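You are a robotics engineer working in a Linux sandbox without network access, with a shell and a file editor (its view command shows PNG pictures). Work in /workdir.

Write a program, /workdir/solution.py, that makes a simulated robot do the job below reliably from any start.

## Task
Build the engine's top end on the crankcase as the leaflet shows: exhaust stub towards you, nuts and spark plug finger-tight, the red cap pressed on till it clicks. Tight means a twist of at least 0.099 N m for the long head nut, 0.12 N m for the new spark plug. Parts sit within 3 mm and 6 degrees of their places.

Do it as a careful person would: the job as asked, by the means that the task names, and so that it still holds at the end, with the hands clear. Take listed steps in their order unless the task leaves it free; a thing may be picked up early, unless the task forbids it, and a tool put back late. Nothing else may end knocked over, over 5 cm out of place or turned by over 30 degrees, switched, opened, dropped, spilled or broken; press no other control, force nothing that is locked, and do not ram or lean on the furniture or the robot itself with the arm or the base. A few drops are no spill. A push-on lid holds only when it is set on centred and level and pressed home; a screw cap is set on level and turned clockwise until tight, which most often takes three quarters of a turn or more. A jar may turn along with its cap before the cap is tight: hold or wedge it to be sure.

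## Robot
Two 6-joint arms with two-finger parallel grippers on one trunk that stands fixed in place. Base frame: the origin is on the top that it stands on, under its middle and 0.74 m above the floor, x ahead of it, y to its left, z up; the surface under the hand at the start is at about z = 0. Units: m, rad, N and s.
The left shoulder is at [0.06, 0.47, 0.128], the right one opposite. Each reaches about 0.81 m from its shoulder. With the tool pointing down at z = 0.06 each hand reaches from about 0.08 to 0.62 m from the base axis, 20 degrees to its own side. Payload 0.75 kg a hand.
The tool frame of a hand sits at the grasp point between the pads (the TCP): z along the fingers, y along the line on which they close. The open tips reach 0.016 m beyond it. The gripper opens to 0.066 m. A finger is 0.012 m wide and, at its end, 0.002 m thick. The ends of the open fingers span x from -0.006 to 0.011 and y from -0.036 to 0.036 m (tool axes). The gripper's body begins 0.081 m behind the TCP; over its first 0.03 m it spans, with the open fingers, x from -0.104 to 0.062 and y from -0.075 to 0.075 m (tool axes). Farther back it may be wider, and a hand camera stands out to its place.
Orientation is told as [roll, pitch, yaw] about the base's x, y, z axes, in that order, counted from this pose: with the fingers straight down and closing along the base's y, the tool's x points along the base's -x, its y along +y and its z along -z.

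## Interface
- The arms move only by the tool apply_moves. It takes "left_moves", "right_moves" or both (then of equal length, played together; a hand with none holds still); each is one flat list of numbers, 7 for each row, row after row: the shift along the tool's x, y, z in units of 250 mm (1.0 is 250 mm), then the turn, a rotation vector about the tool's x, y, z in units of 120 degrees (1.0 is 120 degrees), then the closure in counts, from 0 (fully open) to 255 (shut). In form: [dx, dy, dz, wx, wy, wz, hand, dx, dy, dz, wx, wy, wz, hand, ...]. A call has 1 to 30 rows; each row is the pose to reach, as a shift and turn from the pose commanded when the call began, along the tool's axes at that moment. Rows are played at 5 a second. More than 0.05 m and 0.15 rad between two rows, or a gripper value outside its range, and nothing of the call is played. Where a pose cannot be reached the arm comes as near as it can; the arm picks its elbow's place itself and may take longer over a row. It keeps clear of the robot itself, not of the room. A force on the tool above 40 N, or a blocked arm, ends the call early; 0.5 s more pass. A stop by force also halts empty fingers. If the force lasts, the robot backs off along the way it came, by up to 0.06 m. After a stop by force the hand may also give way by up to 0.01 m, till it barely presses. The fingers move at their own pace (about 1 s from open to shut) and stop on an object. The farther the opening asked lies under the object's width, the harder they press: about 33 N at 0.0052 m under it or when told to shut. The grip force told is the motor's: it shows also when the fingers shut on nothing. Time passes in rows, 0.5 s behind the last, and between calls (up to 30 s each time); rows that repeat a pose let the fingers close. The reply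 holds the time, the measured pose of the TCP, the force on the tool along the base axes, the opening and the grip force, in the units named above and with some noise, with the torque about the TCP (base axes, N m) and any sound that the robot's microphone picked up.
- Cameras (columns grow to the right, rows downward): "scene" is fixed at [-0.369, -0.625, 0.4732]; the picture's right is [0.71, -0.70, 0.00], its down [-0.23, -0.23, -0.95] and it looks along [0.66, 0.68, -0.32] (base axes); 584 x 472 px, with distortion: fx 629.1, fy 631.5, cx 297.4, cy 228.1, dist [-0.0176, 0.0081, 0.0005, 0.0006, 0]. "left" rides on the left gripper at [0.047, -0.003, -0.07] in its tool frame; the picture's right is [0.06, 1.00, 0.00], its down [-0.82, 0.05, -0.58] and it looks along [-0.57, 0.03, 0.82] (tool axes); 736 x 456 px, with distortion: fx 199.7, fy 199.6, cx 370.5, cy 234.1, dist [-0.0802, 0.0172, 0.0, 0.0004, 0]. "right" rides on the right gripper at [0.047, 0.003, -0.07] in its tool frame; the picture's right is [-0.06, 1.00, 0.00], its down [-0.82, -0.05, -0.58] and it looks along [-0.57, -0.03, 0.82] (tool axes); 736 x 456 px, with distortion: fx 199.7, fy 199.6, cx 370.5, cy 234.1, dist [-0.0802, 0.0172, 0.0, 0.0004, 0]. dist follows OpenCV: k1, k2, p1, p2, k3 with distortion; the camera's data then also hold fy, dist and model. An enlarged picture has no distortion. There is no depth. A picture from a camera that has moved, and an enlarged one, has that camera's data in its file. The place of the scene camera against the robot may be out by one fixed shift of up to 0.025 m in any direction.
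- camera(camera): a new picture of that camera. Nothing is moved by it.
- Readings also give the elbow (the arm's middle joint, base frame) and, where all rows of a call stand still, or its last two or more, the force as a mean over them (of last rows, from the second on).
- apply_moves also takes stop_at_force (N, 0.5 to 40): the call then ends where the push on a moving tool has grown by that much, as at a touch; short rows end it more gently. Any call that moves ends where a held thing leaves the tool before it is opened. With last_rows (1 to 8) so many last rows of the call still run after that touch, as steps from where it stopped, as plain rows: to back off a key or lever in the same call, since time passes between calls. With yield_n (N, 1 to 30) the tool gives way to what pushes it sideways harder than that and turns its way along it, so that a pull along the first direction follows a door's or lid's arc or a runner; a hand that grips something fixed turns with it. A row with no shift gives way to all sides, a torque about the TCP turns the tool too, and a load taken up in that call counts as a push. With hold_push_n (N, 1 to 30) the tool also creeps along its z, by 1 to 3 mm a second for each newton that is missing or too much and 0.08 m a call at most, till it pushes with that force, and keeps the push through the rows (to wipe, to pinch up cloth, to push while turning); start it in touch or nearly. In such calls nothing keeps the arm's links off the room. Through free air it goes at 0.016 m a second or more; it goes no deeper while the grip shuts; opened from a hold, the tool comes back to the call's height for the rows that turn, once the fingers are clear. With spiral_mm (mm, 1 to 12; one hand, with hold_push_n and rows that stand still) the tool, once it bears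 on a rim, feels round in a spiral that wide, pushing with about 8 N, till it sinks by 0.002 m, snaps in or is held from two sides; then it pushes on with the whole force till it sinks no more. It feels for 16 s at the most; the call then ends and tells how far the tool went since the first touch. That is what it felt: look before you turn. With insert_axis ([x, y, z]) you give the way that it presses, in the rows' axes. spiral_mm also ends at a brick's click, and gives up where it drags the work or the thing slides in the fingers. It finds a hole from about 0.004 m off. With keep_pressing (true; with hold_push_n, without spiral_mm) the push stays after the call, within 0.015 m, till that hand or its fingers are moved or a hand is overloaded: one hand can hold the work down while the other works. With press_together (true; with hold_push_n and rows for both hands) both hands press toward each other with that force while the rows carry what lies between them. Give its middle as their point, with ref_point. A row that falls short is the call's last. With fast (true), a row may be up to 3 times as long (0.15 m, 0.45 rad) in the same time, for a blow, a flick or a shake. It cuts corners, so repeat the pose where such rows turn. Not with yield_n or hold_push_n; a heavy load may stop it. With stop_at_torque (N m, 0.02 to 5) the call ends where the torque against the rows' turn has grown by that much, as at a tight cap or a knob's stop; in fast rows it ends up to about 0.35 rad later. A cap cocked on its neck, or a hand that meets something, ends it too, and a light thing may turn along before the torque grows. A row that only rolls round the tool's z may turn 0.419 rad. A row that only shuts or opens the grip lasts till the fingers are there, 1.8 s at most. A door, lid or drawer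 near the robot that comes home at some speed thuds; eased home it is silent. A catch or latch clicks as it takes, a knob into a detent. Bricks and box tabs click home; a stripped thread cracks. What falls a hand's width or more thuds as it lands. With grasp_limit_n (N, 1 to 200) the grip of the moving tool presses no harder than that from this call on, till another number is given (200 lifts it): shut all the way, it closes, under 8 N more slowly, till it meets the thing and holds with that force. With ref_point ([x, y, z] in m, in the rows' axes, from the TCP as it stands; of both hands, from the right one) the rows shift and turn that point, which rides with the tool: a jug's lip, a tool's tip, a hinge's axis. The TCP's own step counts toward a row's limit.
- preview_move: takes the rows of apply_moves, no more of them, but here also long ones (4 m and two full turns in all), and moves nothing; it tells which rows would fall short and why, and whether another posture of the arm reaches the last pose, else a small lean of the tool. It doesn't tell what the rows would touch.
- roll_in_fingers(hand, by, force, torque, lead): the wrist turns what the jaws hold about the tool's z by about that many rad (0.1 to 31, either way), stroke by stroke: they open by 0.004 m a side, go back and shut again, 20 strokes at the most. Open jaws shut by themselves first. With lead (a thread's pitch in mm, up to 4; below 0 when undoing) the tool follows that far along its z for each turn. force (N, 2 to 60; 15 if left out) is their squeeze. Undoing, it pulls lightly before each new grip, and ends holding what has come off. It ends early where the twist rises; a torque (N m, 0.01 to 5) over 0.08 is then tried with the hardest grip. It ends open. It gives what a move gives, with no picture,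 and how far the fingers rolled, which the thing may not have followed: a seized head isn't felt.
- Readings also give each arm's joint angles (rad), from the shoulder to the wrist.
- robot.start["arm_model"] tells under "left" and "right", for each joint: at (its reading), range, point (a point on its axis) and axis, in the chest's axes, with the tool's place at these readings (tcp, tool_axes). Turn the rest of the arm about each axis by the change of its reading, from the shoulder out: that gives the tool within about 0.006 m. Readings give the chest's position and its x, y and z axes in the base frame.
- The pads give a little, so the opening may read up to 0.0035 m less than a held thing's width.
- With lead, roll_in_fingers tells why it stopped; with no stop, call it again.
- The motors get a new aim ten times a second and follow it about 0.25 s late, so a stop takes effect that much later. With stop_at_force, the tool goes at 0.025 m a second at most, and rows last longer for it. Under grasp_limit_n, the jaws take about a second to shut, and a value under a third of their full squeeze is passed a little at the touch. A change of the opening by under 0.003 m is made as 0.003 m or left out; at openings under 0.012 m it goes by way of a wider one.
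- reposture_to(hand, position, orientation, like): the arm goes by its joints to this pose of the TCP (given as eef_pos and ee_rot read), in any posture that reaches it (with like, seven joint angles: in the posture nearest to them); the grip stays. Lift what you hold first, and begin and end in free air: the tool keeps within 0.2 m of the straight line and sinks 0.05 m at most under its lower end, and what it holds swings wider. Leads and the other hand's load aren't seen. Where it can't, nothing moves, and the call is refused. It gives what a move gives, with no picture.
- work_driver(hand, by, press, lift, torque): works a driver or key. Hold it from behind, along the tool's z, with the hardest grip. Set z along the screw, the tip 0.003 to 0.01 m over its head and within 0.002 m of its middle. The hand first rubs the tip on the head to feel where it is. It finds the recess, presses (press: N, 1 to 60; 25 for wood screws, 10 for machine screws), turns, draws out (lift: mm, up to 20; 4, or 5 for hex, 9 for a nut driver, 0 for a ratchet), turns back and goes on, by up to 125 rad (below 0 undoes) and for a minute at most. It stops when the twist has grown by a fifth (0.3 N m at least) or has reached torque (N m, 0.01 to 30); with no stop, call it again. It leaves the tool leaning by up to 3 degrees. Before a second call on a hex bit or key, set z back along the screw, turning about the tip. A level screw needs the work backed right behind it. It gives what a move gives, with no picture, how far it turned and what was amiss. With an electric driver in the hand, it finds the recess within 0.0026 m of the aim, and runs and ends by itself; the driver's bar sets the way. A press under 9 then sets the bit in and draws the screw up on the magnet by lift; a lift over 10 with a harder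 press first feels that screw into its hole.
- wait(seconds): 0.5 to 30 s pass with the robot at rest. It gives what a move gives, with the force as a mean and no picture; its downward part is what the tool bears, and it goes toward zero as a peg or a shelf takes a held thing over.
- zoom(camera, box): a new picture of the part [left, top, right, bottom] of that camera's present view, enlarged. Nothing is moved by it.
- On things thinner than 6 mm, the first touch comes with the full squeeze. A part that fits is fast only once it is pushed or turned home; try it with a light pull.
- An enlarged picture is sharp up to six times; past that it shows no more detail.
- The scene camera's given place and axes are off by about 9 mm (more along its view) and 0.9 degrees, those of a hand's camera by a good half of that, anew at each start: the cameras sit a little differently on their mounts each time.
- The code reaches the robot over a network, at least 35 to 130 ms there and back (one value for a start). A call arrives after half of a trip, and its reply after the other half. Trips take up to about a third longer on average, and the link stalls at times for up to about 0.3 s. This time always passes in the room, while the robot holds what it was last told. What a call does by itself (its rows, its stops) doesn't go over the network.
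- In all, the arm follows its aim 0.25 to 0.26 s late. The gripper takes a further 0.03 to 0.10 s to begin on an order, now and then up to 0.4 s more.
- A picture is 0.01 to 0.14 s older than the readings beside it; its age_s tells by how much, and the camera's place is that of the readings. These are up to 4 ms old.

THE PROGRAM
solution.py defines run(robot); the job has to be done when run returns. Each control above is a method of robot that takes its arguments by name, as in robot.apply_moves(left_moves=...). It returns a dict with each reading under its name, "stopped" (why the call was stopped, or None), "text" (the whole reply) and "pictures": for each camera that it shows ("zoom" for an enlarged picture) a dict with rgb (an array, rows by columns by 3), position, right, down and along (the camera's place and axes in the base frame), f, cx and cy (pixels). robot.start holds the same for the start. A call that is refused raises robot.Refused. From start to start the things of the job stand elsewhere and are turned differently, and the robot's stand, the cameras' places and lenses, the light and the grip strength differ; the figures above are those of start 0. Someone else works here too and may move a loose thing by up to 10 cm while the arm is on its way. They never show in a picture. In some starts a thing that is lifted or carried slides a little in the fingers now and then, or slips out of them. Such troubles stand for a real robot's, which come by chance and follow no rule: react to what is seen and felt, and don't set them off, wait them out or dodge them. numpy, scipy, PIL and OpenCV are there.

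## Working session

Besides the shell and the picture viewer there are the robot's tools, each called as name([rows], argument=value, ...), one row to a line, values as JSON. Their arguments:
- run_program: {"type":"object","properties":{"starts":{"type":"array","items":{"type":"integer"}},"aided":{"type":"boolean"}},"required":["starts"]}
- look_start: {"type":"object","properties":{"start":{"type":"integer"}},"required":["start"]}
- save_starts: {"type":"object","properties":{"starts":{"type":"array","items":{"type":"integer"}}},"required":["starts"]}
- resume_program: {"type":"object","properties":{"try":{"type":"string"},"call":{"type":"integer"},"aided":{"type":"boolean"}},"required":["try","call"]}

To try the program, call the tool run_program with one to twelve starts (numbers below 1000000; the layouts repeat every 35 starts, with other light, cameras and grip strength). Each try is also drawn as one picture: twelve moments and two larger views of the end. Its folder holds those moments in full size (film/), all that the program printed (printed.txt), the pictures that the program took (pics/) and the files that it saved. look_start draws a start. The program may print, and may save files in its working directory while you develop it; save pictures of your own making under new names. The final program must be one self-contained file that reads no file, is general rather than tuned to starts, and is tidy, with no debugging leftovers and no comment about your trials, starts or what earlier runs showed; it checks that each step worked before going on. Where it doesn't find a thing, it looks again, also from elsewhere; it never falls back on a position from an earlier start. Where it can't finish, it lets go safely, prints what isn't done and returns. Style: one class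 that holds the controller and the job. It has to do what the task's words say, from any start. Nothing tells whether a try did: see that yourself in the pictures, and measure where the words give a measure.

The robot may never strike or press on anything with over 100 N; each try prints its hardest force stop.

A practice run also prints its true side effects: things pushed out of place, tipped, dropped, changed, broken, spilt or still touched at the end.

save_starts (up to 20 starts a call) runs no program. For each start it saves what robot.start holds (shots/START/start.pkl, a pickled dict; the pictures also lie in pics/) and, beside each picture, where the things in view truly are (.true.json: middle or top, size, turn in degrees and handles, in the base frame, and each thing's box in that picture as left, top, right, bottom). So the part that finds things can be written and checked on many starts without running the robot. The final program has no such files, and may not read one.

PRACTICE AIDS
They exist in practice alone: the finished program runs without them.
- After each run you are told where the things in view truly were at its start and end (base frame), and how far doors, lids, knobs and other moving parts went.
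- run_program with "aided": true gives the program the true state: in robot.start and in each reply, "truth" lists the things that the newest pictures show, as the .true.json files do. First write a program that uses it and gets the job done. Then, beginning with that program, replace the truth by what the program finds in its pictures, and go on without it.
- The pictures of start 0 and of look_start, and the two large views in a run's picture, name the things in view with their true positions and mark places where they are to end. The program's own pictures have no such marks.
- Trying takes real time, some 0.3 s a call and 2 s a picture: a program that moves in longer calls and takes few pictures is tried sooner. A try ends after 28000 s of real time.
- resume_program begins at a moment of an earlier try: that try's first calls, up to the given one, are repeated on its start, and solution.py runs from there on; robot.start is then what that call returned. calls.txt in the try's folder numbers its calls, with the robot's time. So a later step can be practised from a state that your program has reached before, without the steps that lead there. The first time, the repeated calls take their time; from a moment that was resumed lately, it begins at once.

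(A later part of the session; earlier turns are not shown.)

```bash
cd /workdir; cat src/d_calib.py src/e_sight.py
```

```text
    # ---- calibration on the bench top's pattern ----

    def survey_poses(self, hand):
        """Tool poses high over the bench that see all of it and turn every joint."""
        stations = [(0.30, 0.46, 0.25, 0, 10, 0), (0.41, 0.46, 0.26, 20, 10, -20), (0.42, 0.38, 0.27, 30, 5, -140),
                    (0.42, 0.26, 0.27, 25, -20, -130), (0.40, 0.10, 0.26, 10, -20, -30), (0.31, 0.20, 0.29, 0, 20, 40),
                    (0.30, 0.06, 0.26, 0, -15, 20), (0.20, 0.06, 0.26, -5, -15, -60), (0.17, 0.10, 0.25, -25, -5, -130),
                    (0.16, 0.24, 0.25, -10, 0, -170), (0.24, 0.20, 0.27, 0, -40, -120), (0.32, 0.28, 0.29, 45, -10, -10),
                    (0.22, 0.30, 0.28, -15, 15, 50), (0.14, 0.22, 0.27, -30, 10, 0), (0.30, 0.36, 0.27, 25, 35, -60)]
        poses = []
        for x, y, z, ahead, outward, yaw in stations:
            lean = turn(np.radians([outward * SIDE[hand], -ahead, 0]))
            poses.append(frame([x, y * SIDE[hand], z], lean @ about_z(np.radians(yaw) * SIDE[hand]) @ POINT_DOWN))
        return poses

    def park_pose(self, hand):
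        return frame([0.27, 0.47 * SIDE[hand], 0.28], POINT_DOWN)

    def swing_to(self, hand, pose):
        q = self.joints_for(hand, pose)
        self.play(hand, self.rows_along(hand, [q]) + [q])

    def survey(self):
        pictures = []
        for hand in SIDE:
            self.swing_to(hand, self.park_pose(hand))
        for hand in SIDE:
            for pose in self.survey_poses(hand):
                self.swing_to(hand, pose)
                pictures.append(self.picture(hand))
            self.swing_to(hand, self.park_pose(hand))
        return pictures

    @staticmethod
    def tint(rgb):
        """Colour without brightness: the logarithms of red and of blue over green."""
        level = np.log(rgb.astype(np.float32) + 6)
        return np.stack([level[..., 0] - level[..., 1], level[..., 2] - level[..., 1]], -1)

    def bench_mask(self, picture):
        tint = self.tint(cv2.GaussianBlur(picture.rgb, (0, 0), 1.0))
        return np.linalg.norm(tint - self.arms[picture.hand].bench_tint, axis=-1) < 0.14

    def learn_bench_tint(self, hand, pictures):
        """The bench's green is the commonest colour in the upper part of a hand's pictures."""
        tints = np.concatenate([self.tint(cv2.GaussianBlur(p.rgb[:170, 150:-150], (0, 0), 1.5))[::3, ::3].reshape(-1, 2)
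                                for p in pictures if p.hand == hand])
        counts, reds, blues = np.histogram2d(*tints.T, bins=100, range=[[-1, 1], [-1, 1]])
        red, blue = np.unravel_index(cv2.GaussianBlur(counts, (0, 0), 2).argmax(), counts.shape)
        self.arms[hand].bench_tint = np.float32([reds[red] + 0.01, blues[blue] + 0.01])

    def bench_pattern(self, picture, grid):
        """The bench's mottling as seen from above, where it shows, and how finely it is resolved there."""
        rays = grid - picture.pose[:3, 3].astype(np.float32)
        distance = np.linalg.norm(rays, axis=-1)
        steep = picture.pose[2, 3] / distance
        pixels = project(picture, grid)
        clear = cv2.erode(self.bench_mask(picture).astype(np.uint8), np.ones((5, 5), np.uint8))
        mask = (sample(clear, pixels) * (rays @ picture.pose[:3, 2] > 0.4 * distance) * (steep > 0.42)).astype(np.float32)
        level = sample(np.log(picture.rgb.mean(-1, dtype=np.float32) + 5), pixels) * mask
        fine, coarse = (cv2.GaussianBlur(level, (0, 0), s) / (cv2.GaussianBlur(mask, (0, 0), s) + 1e-4) for s in (1.2, 6))
        return np.clip(fine - coarse, -0.12, 0.12) * mask, mask, steep / distance

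    def match_patches(self, pictures, reach):
        """Finds the same patches of bench in several pictures: their places, and each sighting's ray."""
        cell, half = 1.5 * MM, 16
        x, y = np.meshgrid(np.arange(0.66, -0.06, -cell), np.arange(0.62, -0.62, -cell), indexing="ij")
        grid = np.stack([x, y, 0 * x], -1).astype(np.float32)
        edge = half + reach + 1
        spots = np.s_[edge:-edge:18, edge:-edge:18]
        patterns, covers, merits = [], [], []
        for picture in pictures:
            pattern, mask, detail = self.bench_pattern(picture, grid)
            patterns.append((pattern * 1000).astype(np.int8))
            covers.append(cv2.blur(mask, (2 * half + 1, 2 * half + 1))[spots])
            merits.append(detail[spots] * covers[-1] ** 4)
        covers, merits = np.array(covers) > 0.75, np.array(merits)
        places, sightings = [], []
        for a, b in np.argwhere(covers.sum(0) >= 2):
            i, j = edge + 18 * a, edge + 18 * b
            best = np.argmax(merits[:, a, b] * covers[:, a, b])
            patch = patterns[best][i - half:i + half + 1, j - half:j + half + 1].astype(np.float32)
            found = [(best, np.zeros(2))]
            for k in np.flatnonzero(covers[:, a, b]):
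                window = patterns[k][i - edge + 1:i + edge, j - edge + 1:j + edge].astype(np.float32)
                fit = cv2.matchTemplate(window, patch, cv2.TM_CCOEFF_NORMED)
                r, c = np.unravel_index(fit.argmax(), fit.shape)
                if k != best and fit[r, c] > 0.55 and 0 < r < 2 * reach and 0 < c < 2 * reach:
                    found.append((k, np.array([r + peak_offset(*fit[r - 1:r + 2, c]),
                                               c + peak_offset(*fit[r, c - 1:c + 2])]) - reach))
            if len(found) > 1:
                for k, offset in found:
                    ray = grid[i, j] - [*(offset * cell), 0] - pictures[k].pose[:3, 3]
                    sightings.append((k, len(places), *unit(ray) @ pictures[k].pose[:3, :3]))
                places.append(grid[i, j, :2])
        if len(places) < 30:
            raise Trouble("the bench top shows too little pattern to calibrate the arms on")
        return np.array(places, float), np.array(sightings)

    def adjust_errors(self, pictures, places, sightings, noise):
        """Bundle adjustment of the arms' errors, a little play for each picture, and the patches' places."""
        view, place = sightings[:, 0].astype(int), sightings[:, 1].astype(int)
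        count, hands, each = len(pictures), list(SIDE), len(ERROR_SPREAD)
        spread = np.r_[ERROR_SPREAD, ERROR_SPREAD, np.tile([0.25 * MM] * 3 + [0.001] * 3, count)]
        values = np.r_[self.arms["left"].errors, self.arms["right"].errors, np.zeros(6 * count)]
        for k in range(12):
            chain = np.zeros((6 * count, len(values)))
            chain[:, 2 * each:] = np.eye(6 * count)
            for n, picture in enumerate(pictures):
                first = each * hands.index(picture.hand)
                errors = values[first:first + each]
                pose = self.true_camera(picture.hand, picture.joints, errors)
                picture.pose = nudged(pose, values[2 * each + 6 * n:][:6])
                if k % 4 == 0:
                    picture.slopes = np.array([step_between(pose, self.true_camera(picture.hand, picture.joints, errors + d))
                                               for d in 1e-5 * np.eye(each)]).T / 1e-5
                chain[6 * n:6 * n + 6, first:first + each] = picture.slopes
            poses = np.array([picture.pose for picture in pictures])[view]
            seen = np.einsum("nij,nj->ni", poses[:, :3, :3], sightings[:, 2:])
            across = unit(np.cross(seen, UP))
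            tangents = np.stack([across, np.cross(seen, across) / np.abs(seen[:, 2:])], 1)
            rays = np.c_[places[place], np.zeros(len(place))] - poses[:, :3, 3]
            distance = np.linalg.norm(rays, axis=1)[:, None, None]
            miss = np.einsum("nki,ni->nk", tangents, unit(rays))
            by_place = (tangents - miss[..., None] * unit(rays)[:, None]) / distance
            size = np.linalg.norm(miss, axis=1)
            weight = 1 / noise / np.sqrt(1 + (size / max(noise, 0.03 * 0.6 ** k)) ** 2)
            slopes = np.concatenate([-by_place, np.cross(tangents, unit(rays)[:, None]), by_place[..., :2]], 2)
            columns = np.c_[6 * view[:, None] + np.arange(6), 6 * count + 2 * place[:, None] + np.arange(2)]
            jacobian = sparse.csr_matrix(((slopes * weight[:, None, None]).ravel(),
                                          (np.repeat(np.arange(2 * len(view)), 8), np.repeat(columns, 2, 0).ravel())),
                                         shape=(2 * len(view), 6 * count + 2 * len(places)))
            jacobian = jacobian @ sparse.block_diag([chain, sparse.eye(2 * len(places))], "csr")
            prior = np.r_[1 / spread ** 2, np.ones(2 * len(places))]
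            gradient = jacobian.T @ (miss * weight[:, None]).ravel() + prior * np.r_[values, np.zeros(2 * len(places))]
            step = -sparse.linalg.spsolve((jacobian.T @ jacobian + sparse.diags(prior)).tocsc(), gradient)
            values += step[:len(values)]
            places += step[len(values):].reshape(-1, 2)
        self.arms["left"].errors, self.arms["right"].errors = values[:each], values[each:2 * each]
        self.note("calib", len(places), len(view), np.median(size).round(5), (size < 0.004).mean().round(2),
                  "play", (values[2 * each:].reshape(-1, 6).std(0) * 1e3).round(2))
        return np.mean(size < 0.004)

    def calibrate(self, pictures):
        for hand in SIDE:
            self.learn_bench_tint(hand, pictures)
        for reach, noise in ((26, 0.006), (12, 0.003), (4, 0.0016)):
            agreement = self.adjust_errors(pictures, *self.match_patches(pictures, reach), noise)
        return agreement > 0.6

    # ---- fitting a thing's edges to pictures ----

    @staticmethod
    def visible_edges(item, picture, others, reach):
        """The edge points that a picture shows of a thing, with their directions along and across."""
        eye, edges = picture.pose[:3, 3], item.shape.edges
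        places, along, radius = carry(item.pose, edges[:, :3]), edges[:, 3:6] @ item.pose[:3, :3].T, edges[:, 6:]
        towards = eye - places
        towards -= along * (towards * along).sum(1, keepdims=True)
        share = np.minimum(np.abs(radius) / np.linalg.norm(towards, axis=1, keepdims=True), 1)
        places = places + np.abs(radius) * share * unit(towards) + radius * np.sqrt(1 - share ** 2) * np.cross(along, unit(towards))
        rays = unit(places - eye)
        pixels = project(picture, places)
        across = np.cross(rays, along)
        shown = ((pixels > 4).all(1) & (pixels < picture.size - 4).all(1) & (rays @ picture.pose[:3, 2] > 0.4)
                 & (np.linalg.norm(across, axis=1) > 0.15))
        blockers = [(item, -0.3 * MM)] + [(finger, 0.5 * MM) for finger in picture.fingers]
        for blocker, growth in blockers + [(other, min(reach / 3, 1.0 * MM)) for other in others]:
            shown[shown] = ~hidden_by(blocker, eye, places[shown] - rays[shown] * max(0, 3 * growth), growth)
        return places[shown], along[shown], unit(across[shown])

    @staticmethod
    def edge_peaks(picture, places, along, across, offsets):
        """How clear an edge lies at each offset across each edge point, and its exact offset."""
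        step = offsets[1] - offsets[0]
        pixel = np.median((places - picture.pose[:3, 3]) @ picture.pose[:3, 2]) / picture.fx
        span = max(step, 1.1 * pixel, 0.14 * MM)
        spots = places[:, None] + across[:, None] * offsets[:, None]
        pixels = [project(picture, spots + sign * span * across[:, None] + slide * span * along[:, None])
                  for sign in (1, -1) for slide in (-1.2, 1.2)]
        low = np.clip(np.min(pixels, (0, 1, 2)) - 8, 0, picture.size - 2).astype(int)
        high = np.clip(np.max(pixels, (0, 1, 2)) + 8, low + 2, picture.size).astype(int)
        patch = np.log(picture.rgb[low[1]:high[1], low[0]:high[0]].astype(np.float32) + 14)
        patch = cv2.GaussianBlur(patch, (0, 0), 0.6 * span / pixel)
        a, b, c, d = (sample(patch, p - low, cv2.BORDER_REPLICATE) for p in pixels)
        change = (a + b - c - d) / 2
        contrast = np.sqrt(change.mean(-1) ** 2 + 5 * change.var(-1))
        before, after = np.roll(contrast, 1, 1), np.roll(contrast, -1, 1)
        peak = (contrast > before) & (contrast >= after)
        peak[:, [0, -1]] = False
        exact = offsets + step * np.clip(peak_offset(before, contrast, after), -0.5, 0.5)
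        return peak * contrast ** 2 / (contrast ** 2 + 0.09 ** 2), exact, pixel

    def fit(self, item, pictures, play, reach, others=()):
        """Moves a thing, within its play, onto the edges in the pictures; tells what share of its own they bear out."""
        start, middle = item.pose, middle_of(item)
        amounts = np.zeros(play.shape[1])
        trials = np.random.default_rng(0).uniform(-1, 1, (1500, len(amounts)))
        trials *= np.linspace(0, 1, len(trials))[:, None] ** 0.25
        support = 0.0
        for reach in (reach, *np.geomspace(reach, 1.2 * MM, 2 + int(np.log2(reach / MM)))):
            offsets = np.linspace(-reach, reach, 33)
            found = []
            for picture in pictures:
                places, along, across = self.visible_edges(item, picture, others, reach)
                if len(places) > 3:
                    strength, exact, pixel = self.edge_peaks(picture, places, along, across, offsets)
                    slopes = np.c_[across, np.cross(places - middle_of(item), across)] @ play
                    found.append((strength, exact, slopes, np.full((len(places), 1), max(reach / 8, 0.2 * MM, 0.5 * pixel))))
            if not found:
                return 0.0
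            strength, exact, slopes, width = (np.concatenate(part) for part in zip(*found))
            change = np.zeros(len(amounts))
            if reach > 2 * MM:
                table = cv2.GaussianBlur(strength.astype(np.float32), (13, 1), 1.8)
                table = np.pad(table - table.mean(1, keepdims=True), ((0, 0), (1, 1)))[::1 + len(table) // 400]
                steps = trials * np.minimum(2.5, 0.5 * reach / (slopes.std(0) + np.abs(slopes.mean(0)) + 1e-9))
                columns = np.rint(slopes[::1 + len(slopes) // 400] @ steps.T * 16 / reach).astype(int) + 17
                merit = np.take_along_axis(table, np.clip(columns, 0, 34), 1).mean(0)
                change = steps[np.argmax(merit - 0.0015 * ((amounts + steps) ** 2).sum(1))]
            for _ in range(5):
                miss = exact - (slopes @ change)[:, None]
                likely = strength * np.exp(-0.5 * (miss / width) ** 2)
                weight = likely / (likely.sum(1, keepdims=True) + 0.15) / (3 * width) ** 2
                normal = slopes.T @ (slopes * weight.sum(1, keepdims=True)) + np.eye(len(amounts))
                change = change + np.linalg.solve(normal, slopes.T @ (weight * miss).sum(1) - amounts - change)
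            amounts += change
            item.pose = nudged(frame(middle), play @ amounts) @ frame(-middle) @ start
            support = likely.max(1).sum() / max(len(likely), 0.25 * len(item.shape.edges) * len(pictures))
        return support
```

```bash
cd /workdir; cat src/f_chart.py
```

```text
    # ---- finding the things ----

    @staticmethod
    def unblocked(picture, blockers):
        """A mask of the pixels that show neither the fingers nor anything high of the blockers."""
        mask = np.ones(picture.rgb.shape[:2], np.uint8)
        clouds = [carry(finger.pose, FINGER_BALLS[:, :3]) for finger in picture.fingers]
        for cloud in clouds + [carry(item.pose, solid) for item in blockers for solid in item.shape.solids]:
            ahead = cloud[unit(cloud - picture.pose[:3, 3]) @ picture.pose[:3, 2] > 0.2]
            if len(ahead) > 2 and cloud[:, 2].max() > 9.5 * MM:
                cv2.fillConvexPoly(mask, cv2.convexHull(project(picture, ahead).astype(np.int32)), 0)
        return cv2.erode(mask, np.ones((3, 3), np.uint8))

    def chart(self, pictures, cell, height, blockers=()):
        """The bench from above: the cells' places, the logarithm of their colour over the bench's, and their edges' run."""
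        x, y = np.meshgrid(np.arange(*BENCH_AREA[:2], cell), np.arange(*BENCH_AREA[2:], cell), indexing="ij")
        grid = np.stack([x, y, np.full(x.shape, height)], -1).astype(np.float32)
        total, weights = np.zeros(grid.shape, np.float32), np.full(x.shape, 1e-7, np.float32)
        for picture in pictures:
            clear = self.unblocked(picture, blockers)
            level = np.log(picture.rgb.astype(np.float32) + 6)
            bench = self.bench_mask(picture) & (clear > 0)
            if bench.sum() < 500:
                continue
            part = np.s_[:, slice(*np.searchsorted(y[0], picture.pose[1, 3] + np.array([-0.3, 0.3])))]
            rays = grid[part] - picture.pose[:3, 3].astype(np.float32)
            distance = np.linalg.norm(rays, axis=-1)
            pixels = project(picture, grid[part])
            weight = sample(clear, pixels) * (rays @ picture.pose[:3, 2] > 0.4 * distance)
            weight = cv2.erode(weight.astype(np.float32), np.ones((3, 3))) * (rays[..., 2] / distance) ** 16 * (0.3 / distance) ** 2
            total[part] += sample(level - np.median(level[bench][::7], 0), pixels) * weight[..., None]
            weights[part] += weight
        colours, seen = total / weights[..., None], cv2.erode(np.float32(weights > 1e-4), np.ones((3, 3)))
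        smooth = cv2.GaussianBlur(colours, (0, 0), 0.7)
        doubled = ((np.gradient(smooth, axis=0) + 1j * np.gradient(smooth, axis=1)) ** 2).sum(-1) * seen
        doubled /= np.abs(doubled) + 0.02
        return Record(grid=grid, cell=cell, colours=colours, seen=seen,
                      edges=cv2.GaussianBlur(np.float32(np.stack([doubled.real, doubled.imag], -1)), (0, 0), 0.7))

    @staticmethod
    def best_views(pictures, point, count):
        """The pictures that show a point most nearly from above."""
        def merit(picture):
            eye, pixel = picture.pose[:3, 3], project(picture, point)
            if (pixel < 25).any() or (pixel > picture.size - 25).any() or unit(point - eye) @ picture.pose[:3, 2] < 0.4:
                return 0.0
            covered = any(hidden_by(finger, eye, point[None], 5 * MM)[0] for finger in picture.fingers)
            return 0.0 if covered else unit(eye - point)[2] ** 3 * picture.fx / np.linalg.norm(eye - point)
        return [picture for picture in sorted(pictures, key=merit, reverse=True)[:count] if merit(picture) > 0]

    @staticmethod
    def matches(chart, field, stencil, yaws, count, apart):
        """The places and turns at which a stencil (a function of the turn) best matches a field of the chart."""
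        best, best_yaw = np.full(field.shape[:2], -1.0, np.float32), np.zeros(field.shape[:2])
        for yaw in yaws:
            template = stencil(yaw)
            half = len(template) // 2
            match = cv2.matchTemplate(cv2.copyMakeBorder(field, *[half] * 4, cv2.BORDER_CONSTANT), template, cv2.TM_CCORR)
            best_yaw[match > best] = yaw
            best = np.maximum(best, match)
        found = []
        for _ in range(count):
            i, j = np.unravel_index(best.argmax(), best.shape)
            found.append((best[i, j], chart.grid[i, j, :2].astype(float), best_yaw[i, j]))
            cv2.circle(best, (int(j), int(i)), int(apart / chart.cell), -1.0, -1)
        return found

    def outline_matches(self, kind, chart, count):
        """Where a large thing's edges best match those of the chart."""
        height, depth, alike = LARGE[kind]
        edges = SHAPES[kind].edges
        edges = edges[(np.abs(edges[:, 2] / MM - height) < depth + 0.1) & (edges[:, 6] == 0)]
        half = int(np.linalg.norm(edges[:, :2], axis=1).max() / chart.cell) + 2

        def stencil(yaw):
            rows, columns = np.rint(edges[:, :3] @ about_z(yaw).T / chart.cell).astype(int).T[:2] + half
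            across = 2 * (np.arctan2(edges[:, 4], edges[:, 3]) + yaw) + np.pi
            template = np.zeros((2 * half + 1, 2 * half + 1, 2), np.float32)
            np.add.at(template, (rows, columns), np.c_[np.cos(across), np.sin(across)] / len(edges))
            return template

        return self.matches(chart, chart.edges, stencil, np.arange(0, 2 * np.pi / alike, min(0.07, 2.0 / half)), count, 0.04)

    @staticmethod
    def draw(canvas, item, corner, cell, value, solids=slice(None)):
        """Paints a thing, as seen from above, on a chart's field."""
        for solid in item.shape.solids[solids]:
            spots = (carry(item.pose, solid)[:, 1::-1] - corner[1::-1]) / cell
            cv2.fillConvexPoly(canvas, cv2.convexHull(np.rint(spots * 16).astype(np.int32)), value, shift=4)
        return canvas

    def patch_matches(self, kind, lying, chart, field, count):
        """Where a small thing's outline is best filled by a field of the chart, with nothing round it."""
        half = int((SHAPES[kind].radius + 5 * MM) / chart.cell)

        def stencil(yaw):
            item = thing(kind, frame(axes=about_z(yaw) @ about_y(lying * np.pi / 2)) @ frame(-SHAPES[kind].middle))
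            inside = self.draw(np.zeros((2 * half + 1,) * 2, np.float32), item, np.full(2, -half * chart.cell), chart.cell, 1.0)
            around = cv2.dilate(inside, np.ones((7, 7))) - cv2.dilate(inside, np.ones((3, 3)))
            return inside / inside.sum() - around / around.sum()

        yaws = np.arange(0, np.pi * (1 + (kind == "plug")), np.pi / 18) if lying else [0.0]
        return self.matches(chart, field, stencil, yaws, count, 0.014)

    def ground(self, points):
        """The height of the bench, the crankcase's plate or the board under the points."""
        heights = np.zeros(len(points))
        for item in self.things:
            if item.kind in ("crankcase", "board"):
                extent = item.shape.solids[0].max(0)
                heights[(np.abs(carry(inverse(item.pose), points)[:, :2]) < extent[:2]).all(1)] = extent[2]
        return heights

    def resting(self, kind, place, yaw, lying=False, roll=0.0):
        """A small thing as it comes to rest with its middle over a place."""
        edges, options = SHAPES[kind].edges, []
        for pitch in np.radians(np.arange(-30, 31, 2) if lying else [0]):
            pose = frame([*place, 0], about_z(yaw) @ about_y(lying * np.pi / 2 + pitch) @ about_z(roll)) @ frame(-SHAPES[kind].middle)
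            points = carry(pose, edges[:, :3])
            lift = (self.ground(points) - points[:, 2] + lying * np.abs(edges[:, 6])).max()
            weight = carry(pose, SHAPES[kind].middle * (0.75 if kind == "plug" else 1))[2]
            options.append((lift + weight + 4 * MM * abs(pitch), shifted(pose, lift * UP)))
        return thing(kind, min(options, key=lambda option: option[0])[1])

    @staticmethod
    def play_of(item, shift):
        """How far a resting thing may be off, given how far its place may be."""
        if is_upright(item):
            return freedom([shift, shift, min(shift, 1)], [0, 0, 0 if item.kind in ("dowel", "washer", "cap") else 1.5 * shift])
        axis = item.pose[:3, 2]
        level = unit(np.cross(UP, axis))
        leaning = 1 + 2 * (abs(axis[2]) > 0.05)
        return freedom([shift, shift, min(shift, 1)], [2 * leaning * (item.kind in ("nut", "plug")), leaning, 2 * shift],
                       np.c_[axis, level, np.cross(axis, level)])

    def best_fit(self, rivals, pictures, shift=3):
        """Of several guesses at a thing, the one that the pictures bear out best."""
        views = self.best_views(pictures, middle_of(rivals[0]), 3)
        for item in rivals:
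            others = [other for other in self.things if np.linalg.norm(middle_of(other) - middle_of(item)) < other.shape.radius + 0.1]
            item.support = self.fit(item, views, self.play_of(item, shift), 2 * shift * MM, others) if views else 0.3
        return max(rivals, key=lambda item: item.support)

    def find_fixtures(self, pictures):
        """Finds the crankcase and the leaflet, which stay where they are."""
        self.things = self.things[:3]
        for kind in ("leaflet", "crankcase"):
            _, place, yaw = self.outline_matches(kind, self.chart(pictures, 2 * MM, LARGE[kind][0] * MM), 1)[0]
            self.things.append(thing(kind, frame([*place, 0], about_z(yaw + np.pi * (np.cos(yaw) < 0))), fixed=True))
        self.engine = self.things[-1]
        support = self.fit(self.engine, self.best_views(pictures, middle_of(self.engine), 6), freedom([3, 3, 0], [0, 0, 3]), 6 * MM)
        self.note("engine", support, self.engine.pose[:3, 3], self.engine.pose[1, 0])
        if support < 0.3:
            raise Trouble("the crankcase was not found")

    def is_taken(self, item):
        """Whether a thing would lie in another one."""
        middle = middle_of(item)
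        return any(distance_to(other, middle[None])[0] < (-3 * MM if other.kind == "board" else 3 * MM) for other in self.things)

    def stub_likeness(self, barrel, pictures):
        """How much the place of the exhaust stub has the colour of the barrel's top."""
        stub = carry(barrel.pose, np.array([(x, y, 45) for x in (-52, -58, -64) for y in (-6, 0, 6)]) * MM)
        top = carry(barrel.pose, np.c_[circle(30), np.full(75, 70)] * MM)
        likeness = [0.0]
        for picture in self.best_views(pictures, stub[4], 4):
            shown = ~hidden_by(thing("barrel", barrel.pose @ frame(axes=about_z(np.pi))), picture.pose[:3, 3], stub)
            if shown.any():
                tints = [self.tint(sample(picture.rgb, project(picture, points)[None]))[0] for points in (stub[shown], top)]
                likeness += [*np.exp(-np.sum((tints[0] - np.median(tints[1], 0)) ** 2, -1) / 0.15 ** 2)]
        return np.mean(likeness)

    def find_large(self, kind, pictures):
        feet = (15 * MM, 0) if "gasket" in kind else (0,)
        chart = self.chart(pictures, 2 * MM, LARGE[kind][0] * MM + feet[0], self.things)
        for match, place, yaw in self.outline_matches(kind, chart, 3):
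            yaws = yaw + np.arange(0, 2 * np.pi, {"board": np.pi, "barrel": np.pi / 2}.get(kind, 2 * np.pi))
            rivals = [thing(kind, frame([*place, foot], about_z(turned))) for turned in yaws for foot in feet]
            if match < 0.3 or self.is_taken(rivals[0]):
                continue
            item = self.best_fit(rivals, pictures)
            if kind == "barrel":
                self.note("stub", [(round(rival.support, 2), round(self.stub_likeness(rival, pictures), 2)) for rival in rivals])
                item = max(rivals, key=lambda rival: rival.support + 0.3 * self.stub_likeness(rival, pictures))
            red, _, blue = chart.colours[self.draw(0 * chart.seen, item, chart.grid[0, 0], chart.cell, 1.0) > 0].mean(0)
            self.note(kind, round(match, 2), round(item.support, 2), item.pose[:3, 3], red - blue)
            if item.support > 0.25 and ("gasket" not in kind or (red - blue > 0.45) == (kind == "head gasket")):
                self.things.append(item)
                if item.pose[2, 3] > 8 * MM:
                    holders = [thing("holder", item.pose @ frame(-15 * MM * UP, about_z(yaw))) for yaw in (0, np.pi / 2)]
                    self.things.append(self.best_fit(holders, pictures, 1))
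                return

    def oddness(self, chart):
        """How much each cell's colour differs from that of the bench, board or plate round it."""
        levels = self.ground(chart.grid.reshape(-1, 3)).reshape(chart.seen.shape)
        odd = np.zeros(chart.colours.shape, np.float32)
        for level in np.unique(levels):
            inner = (cv2.erode(np.uint8(levels == level), np.ones((3, 3) if level else (7, 7), np.uint8)) * chart.seen) > 0
            if inner.any():
                usual = np.median(chart.colours[inner], 0)
                plain = np.float32(inner & ((chart.colours - usual).std(-1) < 0.08))[..., None]
                local = cv2.blur((chart.colours - usual) * plain, (25, 25)) / (cv2.blur(plain, (25, 25))[..., None] + 0.02)
                odd[inner] = (chart.colours - usual - local)[inner]
        return odd

    def covered(self, chart):
        """The chart's cells that are unseen or show a thing already found."""
        known = 1 - chart.seen
        for item in self.things:
            self.draw(known, item, chart.grid[0, 0], chart.cell, 1.0, slice(item.kind in ("crankcase", "board"), None))
        return cv2.dilate(known, np.ones((3, 3))) > 0

    def find_foreign(self, chart, odd):
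        """Takes whatever else is large for an obstacle, and for a tall one where it stands as far back as the leaflet."""
        marked = np.uint8(((odd.std(-1) > 0.07) | (odd.mean(-1) > 0.5)) & (odd.mean(-1) > -0.4) & ~self.covered(chart))
        marked = cv2.morphologyEx(cv2.morphologyEx(marked, cv2.MORPH_CLOSE, np.ones((3, 3))), cv2.MORPH_OPEN, np.ones((9, 9)))
        count, labels = cv2.connectedComponents(marked)
        for label in range(1, count):
            cells = np.ascontiguousarray(chart.grid[labels == label][:, :2] / MM, np.float32)
            outline = cv2.convexHull(cells)[:, 0]
            if 1400 < len(cells) > 0.5 * cv2.contourArea(outline):
                self.things.append(thing("foreign", frame(), shape([prism(outline, 0, 200 if cells[:, 0].min() > 450 else 30)])))

    @staticmethod
    def without_streaks(field):
        """A field less all in it that is longer than a dowel."""
        streaks = []
        for angle in BEARINGS[:12]:
            reach = np.rint(12 * np.array([np.cos(angle), np.sin(angle)])).astype(int)
            streaks.append(cv2.morphologyEx(field, cv2.MORPH_OPEN, cv2.line(np.zeros((25, 25), np.uint8), 12 - reach, 12 + reach, 1)))
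        return field - np.max(streaks, 0)

    def stances(self, kind, place, yaw, lying):
        """The ways in which a small thing may rest at a place, along a line or upright."""
        if not lying:
            return [self.resting(kind, place, yaw + turned) for turned in (0, np.pi / 6)[:1 + (kind in ("nut", "plug"))]]
        return [self.resting(kind, place, yaw + turned, True, np.pi / 2) for turned in (0, np.pi)[:1 + (kind in ("plug", "cap"))]]

    def find_small(self, kind, count, pictures, chart, odd):
        """Adds the likeliest things of a kind to the known ones, and keeps the next likeliest as spares."""
        tint = chart.colours[..., ::2] - chart.colours[..., 1:2]
        if kind == "dowel":
            field = self.without_streaks(np.maximum(-odd.mean(-1), 0)) / 0.55
        elif kind in ("nut", "plug"):
            field = 1.5 - np.linalg.norm(tint - STEEL_TINT, axis=-1) / 0.14
        else:
            field = 2 * tint[..., 0] - 1.6 if kind == "cap" else odd.std(-1) / 0.12
        field = np.float32(np.where(self.covered(chart), 0.1 if kind == "dowel" else 0.3, np.clip(field, 0, 1)))
        guesses = [(0.5, [thing(kind, board.pose @ frame(np.array([*peg, 19]) * MM))])
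                   for board in self.things if board.kind == "board" and kind == "washer" for peg in PEGS]
        for lying in (False, True)[:1 + (kind != "washer")]:
            guesses += [(match, self.stances(kind, place, yaw, lying))
                        for match, place, yaw in self.patch_matches(kind, lying, chart, field, count + 4) if match > 0.2]
        found = []
        for match, rivals in guesses:
            found.append(self.best_fit(rivals, pictures))
            found[-1].merit = found[-1].support + 0.5 * match - 0.15 * (is_upright(found[-1]) and kind in ("plug", "cap"))
        for item in sorted(found, key=lambda item: -item.merit):
            if not self.is_taken(item):
                (self.things if count > 0 else self.spares).append(item)
                self.note("  found", kind, count, round(item.merit, 2), round(item.support, 2), is_upright(item), middle_of(item))
                count -= 1

    def hover_over(self, place, hands=None):
        """Brings a camera as nearly over a place as one can get; tells whose it is."""
        place = np.array(place[:2], float)
        for hand in hands or sorted(SIDE, key=lambda hand: -SIDE[hand] * place[1]):
            for back in np.arange(0, 0.16, 0.03):
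                station, options = place + back * unit([0.25, 0.2 * SIDE[hand]] - place), []
                for height in (0.31, 0.35):
                    for azimuth in np.arange(0, 2 * np.pi, np.pi / 8):
                        axes = about_z(azimuth) @ about_y(0.87) @ POINT_DOWN
                        q = self.reach(hand, frame([*station, height] - axes @ self.arms[hand].mount[:3, 3], axes))
                        if q is not None and self.gaps(hand, q, FULL_OPENING).min() > 2.5 * TRAVEL_GAP:
                            options.append((np.abs(q - self.told_joints(hand)).sum() + 50 * height, q))
                if options:
                    self.set_opening(hand, FULL_OPENING)
                    self.travel(hand, min(options, key=lambda option: option[0])[1])
                    return hand
        raise Trouble("no camera gets over a place on the bench")

    def look_down(self, hand):
        """An enlarged picture of the bench round the place under a camera."""
        view = self.view(hand)
        corner = np.clip(project(view, view.pose[:3, 3] - UP) - view.size * [0.25, 0.29], 0, view.size / 2)
        return self.picture(hand, [*corner, *(corner + view.size / 2)])

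    def inspect_bench(self, shift=(0, 0)):
        return [self.look_down(self.hover_over(np.add(shift, (x, y)), [hand]))
                for hand, rows in (("left", (0.49, 0.33, 0.17)), ("right", (-0.33, -0.16, 0.01)))
                for k, y in enumerate(rows) for x in (0.12, 0.29, 0.46)[::(-1) ** k]]

    def take_stock(self, pictures=None):
        """Finds all loose things anew."""
        pictures = pictures or self.inspect_bench(self.dice.uniform(-0.04, 0.04, 2))
        self.things, self.spares = [item for item in self.things if item.fixed], []
        wanted = {kind: count - sum(item.kind == kind for item in self.things) for kind, count in STOCK.items()}
        for kind in STOCK:
            if wanted[kind] and kind in LARGE:
                self.find_large(kind, pictures)
        chart = self.chart(pictures, 1 * MM, 9 * MM, [item for item in self.things if item.kind != "board"])
        odd = self.oddness(chart)
        self.find_foreign(chart, odd)
        for kind in STOCK:
            if wanted[kind] and kind not in LARGE:
                self.find_small(kind, wanted[kind], pictures, chart, odd)

    def forget(self, item):
        self.things = [other for other in self.things if other is not item]

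    def examine(self, item):
        """A thing as a close look from above shows it, or None where it is not there."""
        place = middle_of(item)
        hand = self.hover_over(place)
        picture = self.close_up(hand, carry(item.pose, item.shape.points), 12 * MM)
        self.forget(item)
        rivals = [item]
        if item.kind in RODS and item.kind != "washer":
            yaw = np.arctan2(item.pose[1, 2], item.pose[0, 2])
            rivals += self.stances(item.kind, place[:2], yaw, False)
            for turned in np.arange(0, np.pi, np.pi / 6) if item.kind == "dowel" else [0] * (not is_upright(item)):
                rivals += self.stances(item.kind, place[:2], yaw + turned, True)
            if item.kind in ("nut", "plug"):
                rivals += [thing(item.kind, pose) for pose in turned_about(item.pose, 18)[1:3]]
        best = self.best_fit(rivals, [picture], 2)
        self.note("examine", item.kind, [round(rival.support, 2) for rival in rivals], is_upright(best), middle_of(best))
        self.show(picture, [best])
        if best.support < 0.3:
            return None
        self.things.append(best)
        return best

    def locate(self, kind):
        """A loose thing of a kind, seen just now from close by."""
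        for attempt in range(4):
            if attempt:
                self.take_stock()
            loose = sorted((item for item in self.things if item.kind == kind and not item.fixed), key=lambda item: -item.merit)
            for item in loose + [item for item in self.spares if item.kind == kind][:3] if attempt else loose[:1]:
                found = self.examine(item)
                if found is not None:
                    return found
        raise Trouble(f"no loose {kind} was found")
```

```bash
cd /workdir; cat src/g_move.py
```

```text
    # ---- keeping clear of things ----

    def reach(self, hand, pose):
        """The joint readings for a pose, or None where the arm cannot take it."""
        q = self.joints_for(hand, pose)
        return q if (q > JOINT_LOW).all() and (q < JOINT_HIGH).all() else None

    def reach_leaning(self, hand, pose, most=0.7, elbow=0.0):
        """The joint readings for a pose, with the tool leaning towards the shoulder till the elbow is bent that far."""
        axis = unit(np.cross(UP, shoulder_of(hand) - pose[:3, 3]))
        for angle in np.arange(0, most, 0.012):
            q = self.reach(hand, frame(pose[:3, 3], turn(axis * angle) @ pose[:3, :3]))
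            if q is not None and q[2] >= elbow:
                return q
        return None

    def gaps(self, hand, q, opening, load=None, skip=(), floor=0.0):
        """How near the arm and its load (a thing in the tool's frame) come to a floor and to each thing close by."""
        tool = self.true_tool(hand, q)
        _, elbow, wrist = linkage(hand, q + self.arms[hand].errors[:6])
        finger = FINGER_BALLS + [0, opening / 2, 0, 0]
        balls = np.r_[finger, finger * [1, -1, 1, 1], BODY_BALLS]
        if load is not None:
            balls = np.r_[balls, np.pad(carry(load.pose, load.shape.points), ((0, 0), (0, 1)))]
        points = np.r_[carry(tool, balls[:, :3]), np.linspace(wrist, elbow, 7)]
        radii = np.r_[balls[:, 3], np.full(7, 0.045)]
        gaps = [(points[:, 2] - radii).min() - floor]
        for item in self.things:
            if not any(item is other for other in skip):
                near = np.linalg.norm(points - middle_of(item), axis=1) - radii < item.shape.radius + 0.03
                if near.any():
                    gaps.append((distance_to(item, points[near]) - radii[near]).min())
        return np.array(gaps)

    def opening(self, hand):
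        return self.reading[hand + "_opening"]

    def shaft(self, hand, pose, opening, load=None, skip=(), least=0.0, straight=0.01):
        """Joint readings from a pose straight up into free air, or None where the hand comes nearer to something than it may."""
        path = []
        for rise in np.arange(0, 0.25, 8 * MM):
            elbow = min(EASY_ELBOW, path[-1][2] - 0.01) if path and rise > straight else 0.0
            path.append(self.reach_leaning(hand, shifted(pose, rise * UP), elbow=elbow))
            if path[-1] is None or self.gaps(hand, path[-1], opening, skip=skip).min() < least:
                return None
            if self.gaps(hand, path[-1], opening, load, floor=TRAVEL_FLOOR).min() > TRAVEL_GAP + 2 * MM:
                return path
        return None

    def free_air_over(self, hand, pose):
        path = self.shaft(hand, pose, self.opening(hand), self.arms[hand].grip, least=-np.inf)
        if path is None:
            raise Trouble(f"the {hand} arm has no way up from a place")
        return path

    def route(self, hand, start, goal):
        """Corners of a way between two joint readings that keeps clear of everything."""
        def gap(q):
            return self.gaps(hand, q, self.opening(hand), self.arms[hand].grip, floor=TRAVEL_FLOOR).min()

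        room = min(TRAVEL_GAP, gap(start) - 2 * MM, gap(goal) - 2 * MM)

        def clear(a, b, ample):
            count = int(np.abs(b - a) @ [0.6, 0.6, 0.45, 0.25, 0.25, 0.12] / 0.012) + 2
            shares = np.linspace(0, 1, count)[np.argsort(np.arange(count) * 0.618 % 1)]
            return all(gap(a + (b - a) * share) >= min(ample, room + 0.1 * ample * count * min(share, 1 - share)) for share in shares)

        def ways_up(q):
            higher = [self.reach_leaning(hand, shifted(self.true_tool(hand, q), rise * UP), elbow=EASY_ELBOW) for rise in (0.04, 0.1, 0.16)]
            higher = [above for above in higher if above is not None] + [np.array([q[0], -0.35, 1.75, 0, 1.6, q[5]])]
            return [higher[:count] for count in range(len(higher) + 1)] + [higher[-1:]]

        ups, downs = ways_up(start), ways_up(goal)
        for ample in (2 * TRAVEL_GAP, TRAVEL_GAP, TRAVEL_GAP / 2):
            for a, b in sorted(np.ndindex(len(ups), len(downs)), key=sum):
                corners = [start, *ups[a], *downs[b][::-1], goal]
                if all(clear(*leg, ample) for leg in zip(corners, corners[1:])):
                    return corners[1:]
        raise Trouble(f"no clear way for the {hand} arm")

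    # ---- moving precisely with joints that stick ----

    def aim_for(self, hand, q, heading):
        """Where joints that move by their heading's sign have to be aimed for friction to leave them at q."""
        outreach = np.linalg.norm((linkage(hand, q)[2] - shoulder_of(hand))[:2])
        band = JOINT_BAND + JOINT_BAND_BY_OUTREACH * outreach + self.arms[hand].lag
        return q + band.mean(0) + heading * (band[1] - band[0]) / 2

    def learn_lag(self, hand, goal, heading):
        miss = goal - self.told_joints(hand)
        arm = self.arms[hand]
        arm.lag = np.clip(arm.lag + miss * np.abs(heading) * (0.4 + 0.2 * np.array([-heading, heading])), -0.016, 0.016)

    def follow(self, hand, path, pace=1.0, **options):
        """Takes the joints through a path of readings; tells why they were stopped, or None."""
        last, heading = self.told_joints(hand), np.zeros(6)
        aims = []
        for q in path:
            moves = np.abs(q - last) > 1.5 * MM
            heading, last = np.where(moves, np.sign(q - last), heading), np.where(moves, q, last)
            aims.append(self.aim_for(hand, q, heading))
        return self.play(hand, self.rows_along(hand, aims, pace), **options)

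    def move(self, hand, path):
        """Follows a path to its end. Friction in a stretched arm can read as a push, so such an arm may go on after a stop."""
        for _ in range(4):
            corners = np.array([self.told_joints(hand), *path])
            stopped = self.follow(hand, path)
            if not stopped:
                return
            self.relax(hand)
            if self.told_joints(hand)[2] > EASY_ELBOW + 0.1:
                break
            away = np.linalg.norm(corners - self.told_joints(hand), axis=1)
            path = path[np.argmin(away[:-1] + away[1:] - np.linalg.norm(np.diff(corners, axis=0), axis=1)):]
        raise Trouble(f"the {hand} arm was stopped on its way")

    def travel(self, hand, goal):
        """Takes an arm through free air, with the other one out of its way."""
        self.park(OTHER[hand])
        self.move(hand, self.route(hand, self.told_joints(hand), goal))

    def park(self, hand):
        if np.linalg.norm(self.tool(hand)[:3, 3] - self.park_pose(hand)[:3, 3]) > 0.05:
            self.move(hand, self.route(hand, self.told_joints(hand), self.reach(hand, self.park_pose(hand))))

    def rise(self, hand):
        within = np.clip(self.told_joints(hand), JOINT_LOW + 0.02, JOINT_HIGH - 0.02)
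        self.move(hand, self.free_air_over(hand, self.true_tool(hand, within)))

    def descend(self, hand, pose):
        """Travels to the free air over a pose and comes straight down to it."""
        path = self.free_air_over(hand, pose)
        self.travel(hand, path[-1])
        if len(path) > 1:
            self.move(hand, path[-2::-1])

    def correction(self, hand, pose, point, tolerance):
        """What is amiss with the tool's pose, in tolerances, and the joints' change that mends it with the fewest big joints."""
        q, at = self.told_joints(hand), frame(point)
        now = self.tool(hand) @ at
        miss = step_between(now, pose @ at) / tolerance
        slopes = np.array([step_between(now, self.true_tool(hand, q + d) @ at) / tolerance for d in 1e-4 * np.eye(6)]).T / 1e-4
        for joints in ([3, 4, 5], [0, 3, 4, 5], [0, 2, 3, 4, 5], [0, 1, 2, 3, 4, 5]):
            change = np.zeros(6)
            part = slopes[:, joints]
            change[joints] = np.linalg.solve(part.T @ part + 400 * np.eye(len(joints)), part.T @ miss)
            if np.linalg.norm(slopes @ change - miss) < 0.8:
                break
        return miss, np.clip(q + change, JOINT_LOW, JOINT_HIGH) - q

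    def step_joints(self, hand, change, learn=True):
        heading = np.sign(change) * (np.abs(change) > 1.0 * MM)
        goal = self.told_joints(hand) + change
        self.anchor(hand, self.aim_for(hand, goal, heading))
        if learn:
            self.learn_lag(hand, goal, heading)

    def relax(self, hand):
        """Aims the joints where they stand, so that the tool presses no more."""
        self.step_joints(hand, np.zeros(6))

    def settle(self, hand, pose, point=(0, 0, 0), sideways=0.5 * MM, upwards=1.0 * MM, tilt=0.012, tries=8):
        """Brings the tool to a pose, minding most where a point of its frame lies; tells what is amiss, in tolerances."""
        tolerance = np.array([sideways, sideways, upwards, tilt, tilt, tilt])
        for attempt in range(tries + 1):
            miss, change = self.correction(hand, pose, point, tolerance)
            if np.linalg.norm(miss) < 1.2 + 0.08 * attempt or attempt == tries:
                self.note("  settled", attempt, (miss * tolerance * 1e3).round(1))
                return np.linalg.norm(miss)
            if np.abs(change).max() > 0.08:
                self.glide(hand, pose)
            else:
                self.step_joints(hand, change)

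    def line_to(self, hand, pose):
        """Joint readings that take the tool straight to a pose."""
        now = self.tool(hand)
        step = step_between(now, pose)
        count = int(np.linalg.norm(step[:3]) / (6 * MM)) + 1
        path = [self.reach_leaning(hand, nudged(now, step * (k + 1) / count)) for k in range(count)]
        if any(q is None for q in path):
            raise Trouble(f"a place is out of the {hand} arm's reach")
        return path

    def glide(self, hand, pose):
        self.move(hand, self.line_to(hand, pose))

    def press(self, hand, pose, point, force):
        """Moves the tool to a pose and bears down there with a point of its frame; tells how far above the pose that stays."""
        path = self.line_to(hand, pose)
        heights = [carry(self.true_tool(hand, path[-1] + d), point)[2] for d in 1e-4 * np.eye(7, 6)]
        give = force * (heights[-1] - np.array(heights[:6])) / 1e-4 / JOINT_STIFFNESS
        self.follow(hand, path + [path[-1] + give * share for share in np.linspace(0, 1, 2 + int(force / 5))[1:]] + [path[-1] + give])
        miss = carry(self.tool(hand), point) - carry(pose, point)
        self.note("  pressed", force, (miss * 1e3).round(1), self.reading[hand + "_ft_force"], self.heard)
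        return miss[2]

    def set_opening(self, hand, opening, **options):
        arm = self.arms[hand]
        closure = float(np.clip(255 * (1 - opening / FULL_OPENING), 0, 255))
        if closure != arm.closure:
            arm.closure = closure
            self.order(self.robot.apply_moves, **{hand + "_moves": [0.0] * 6 + [closure]}, **options)
```

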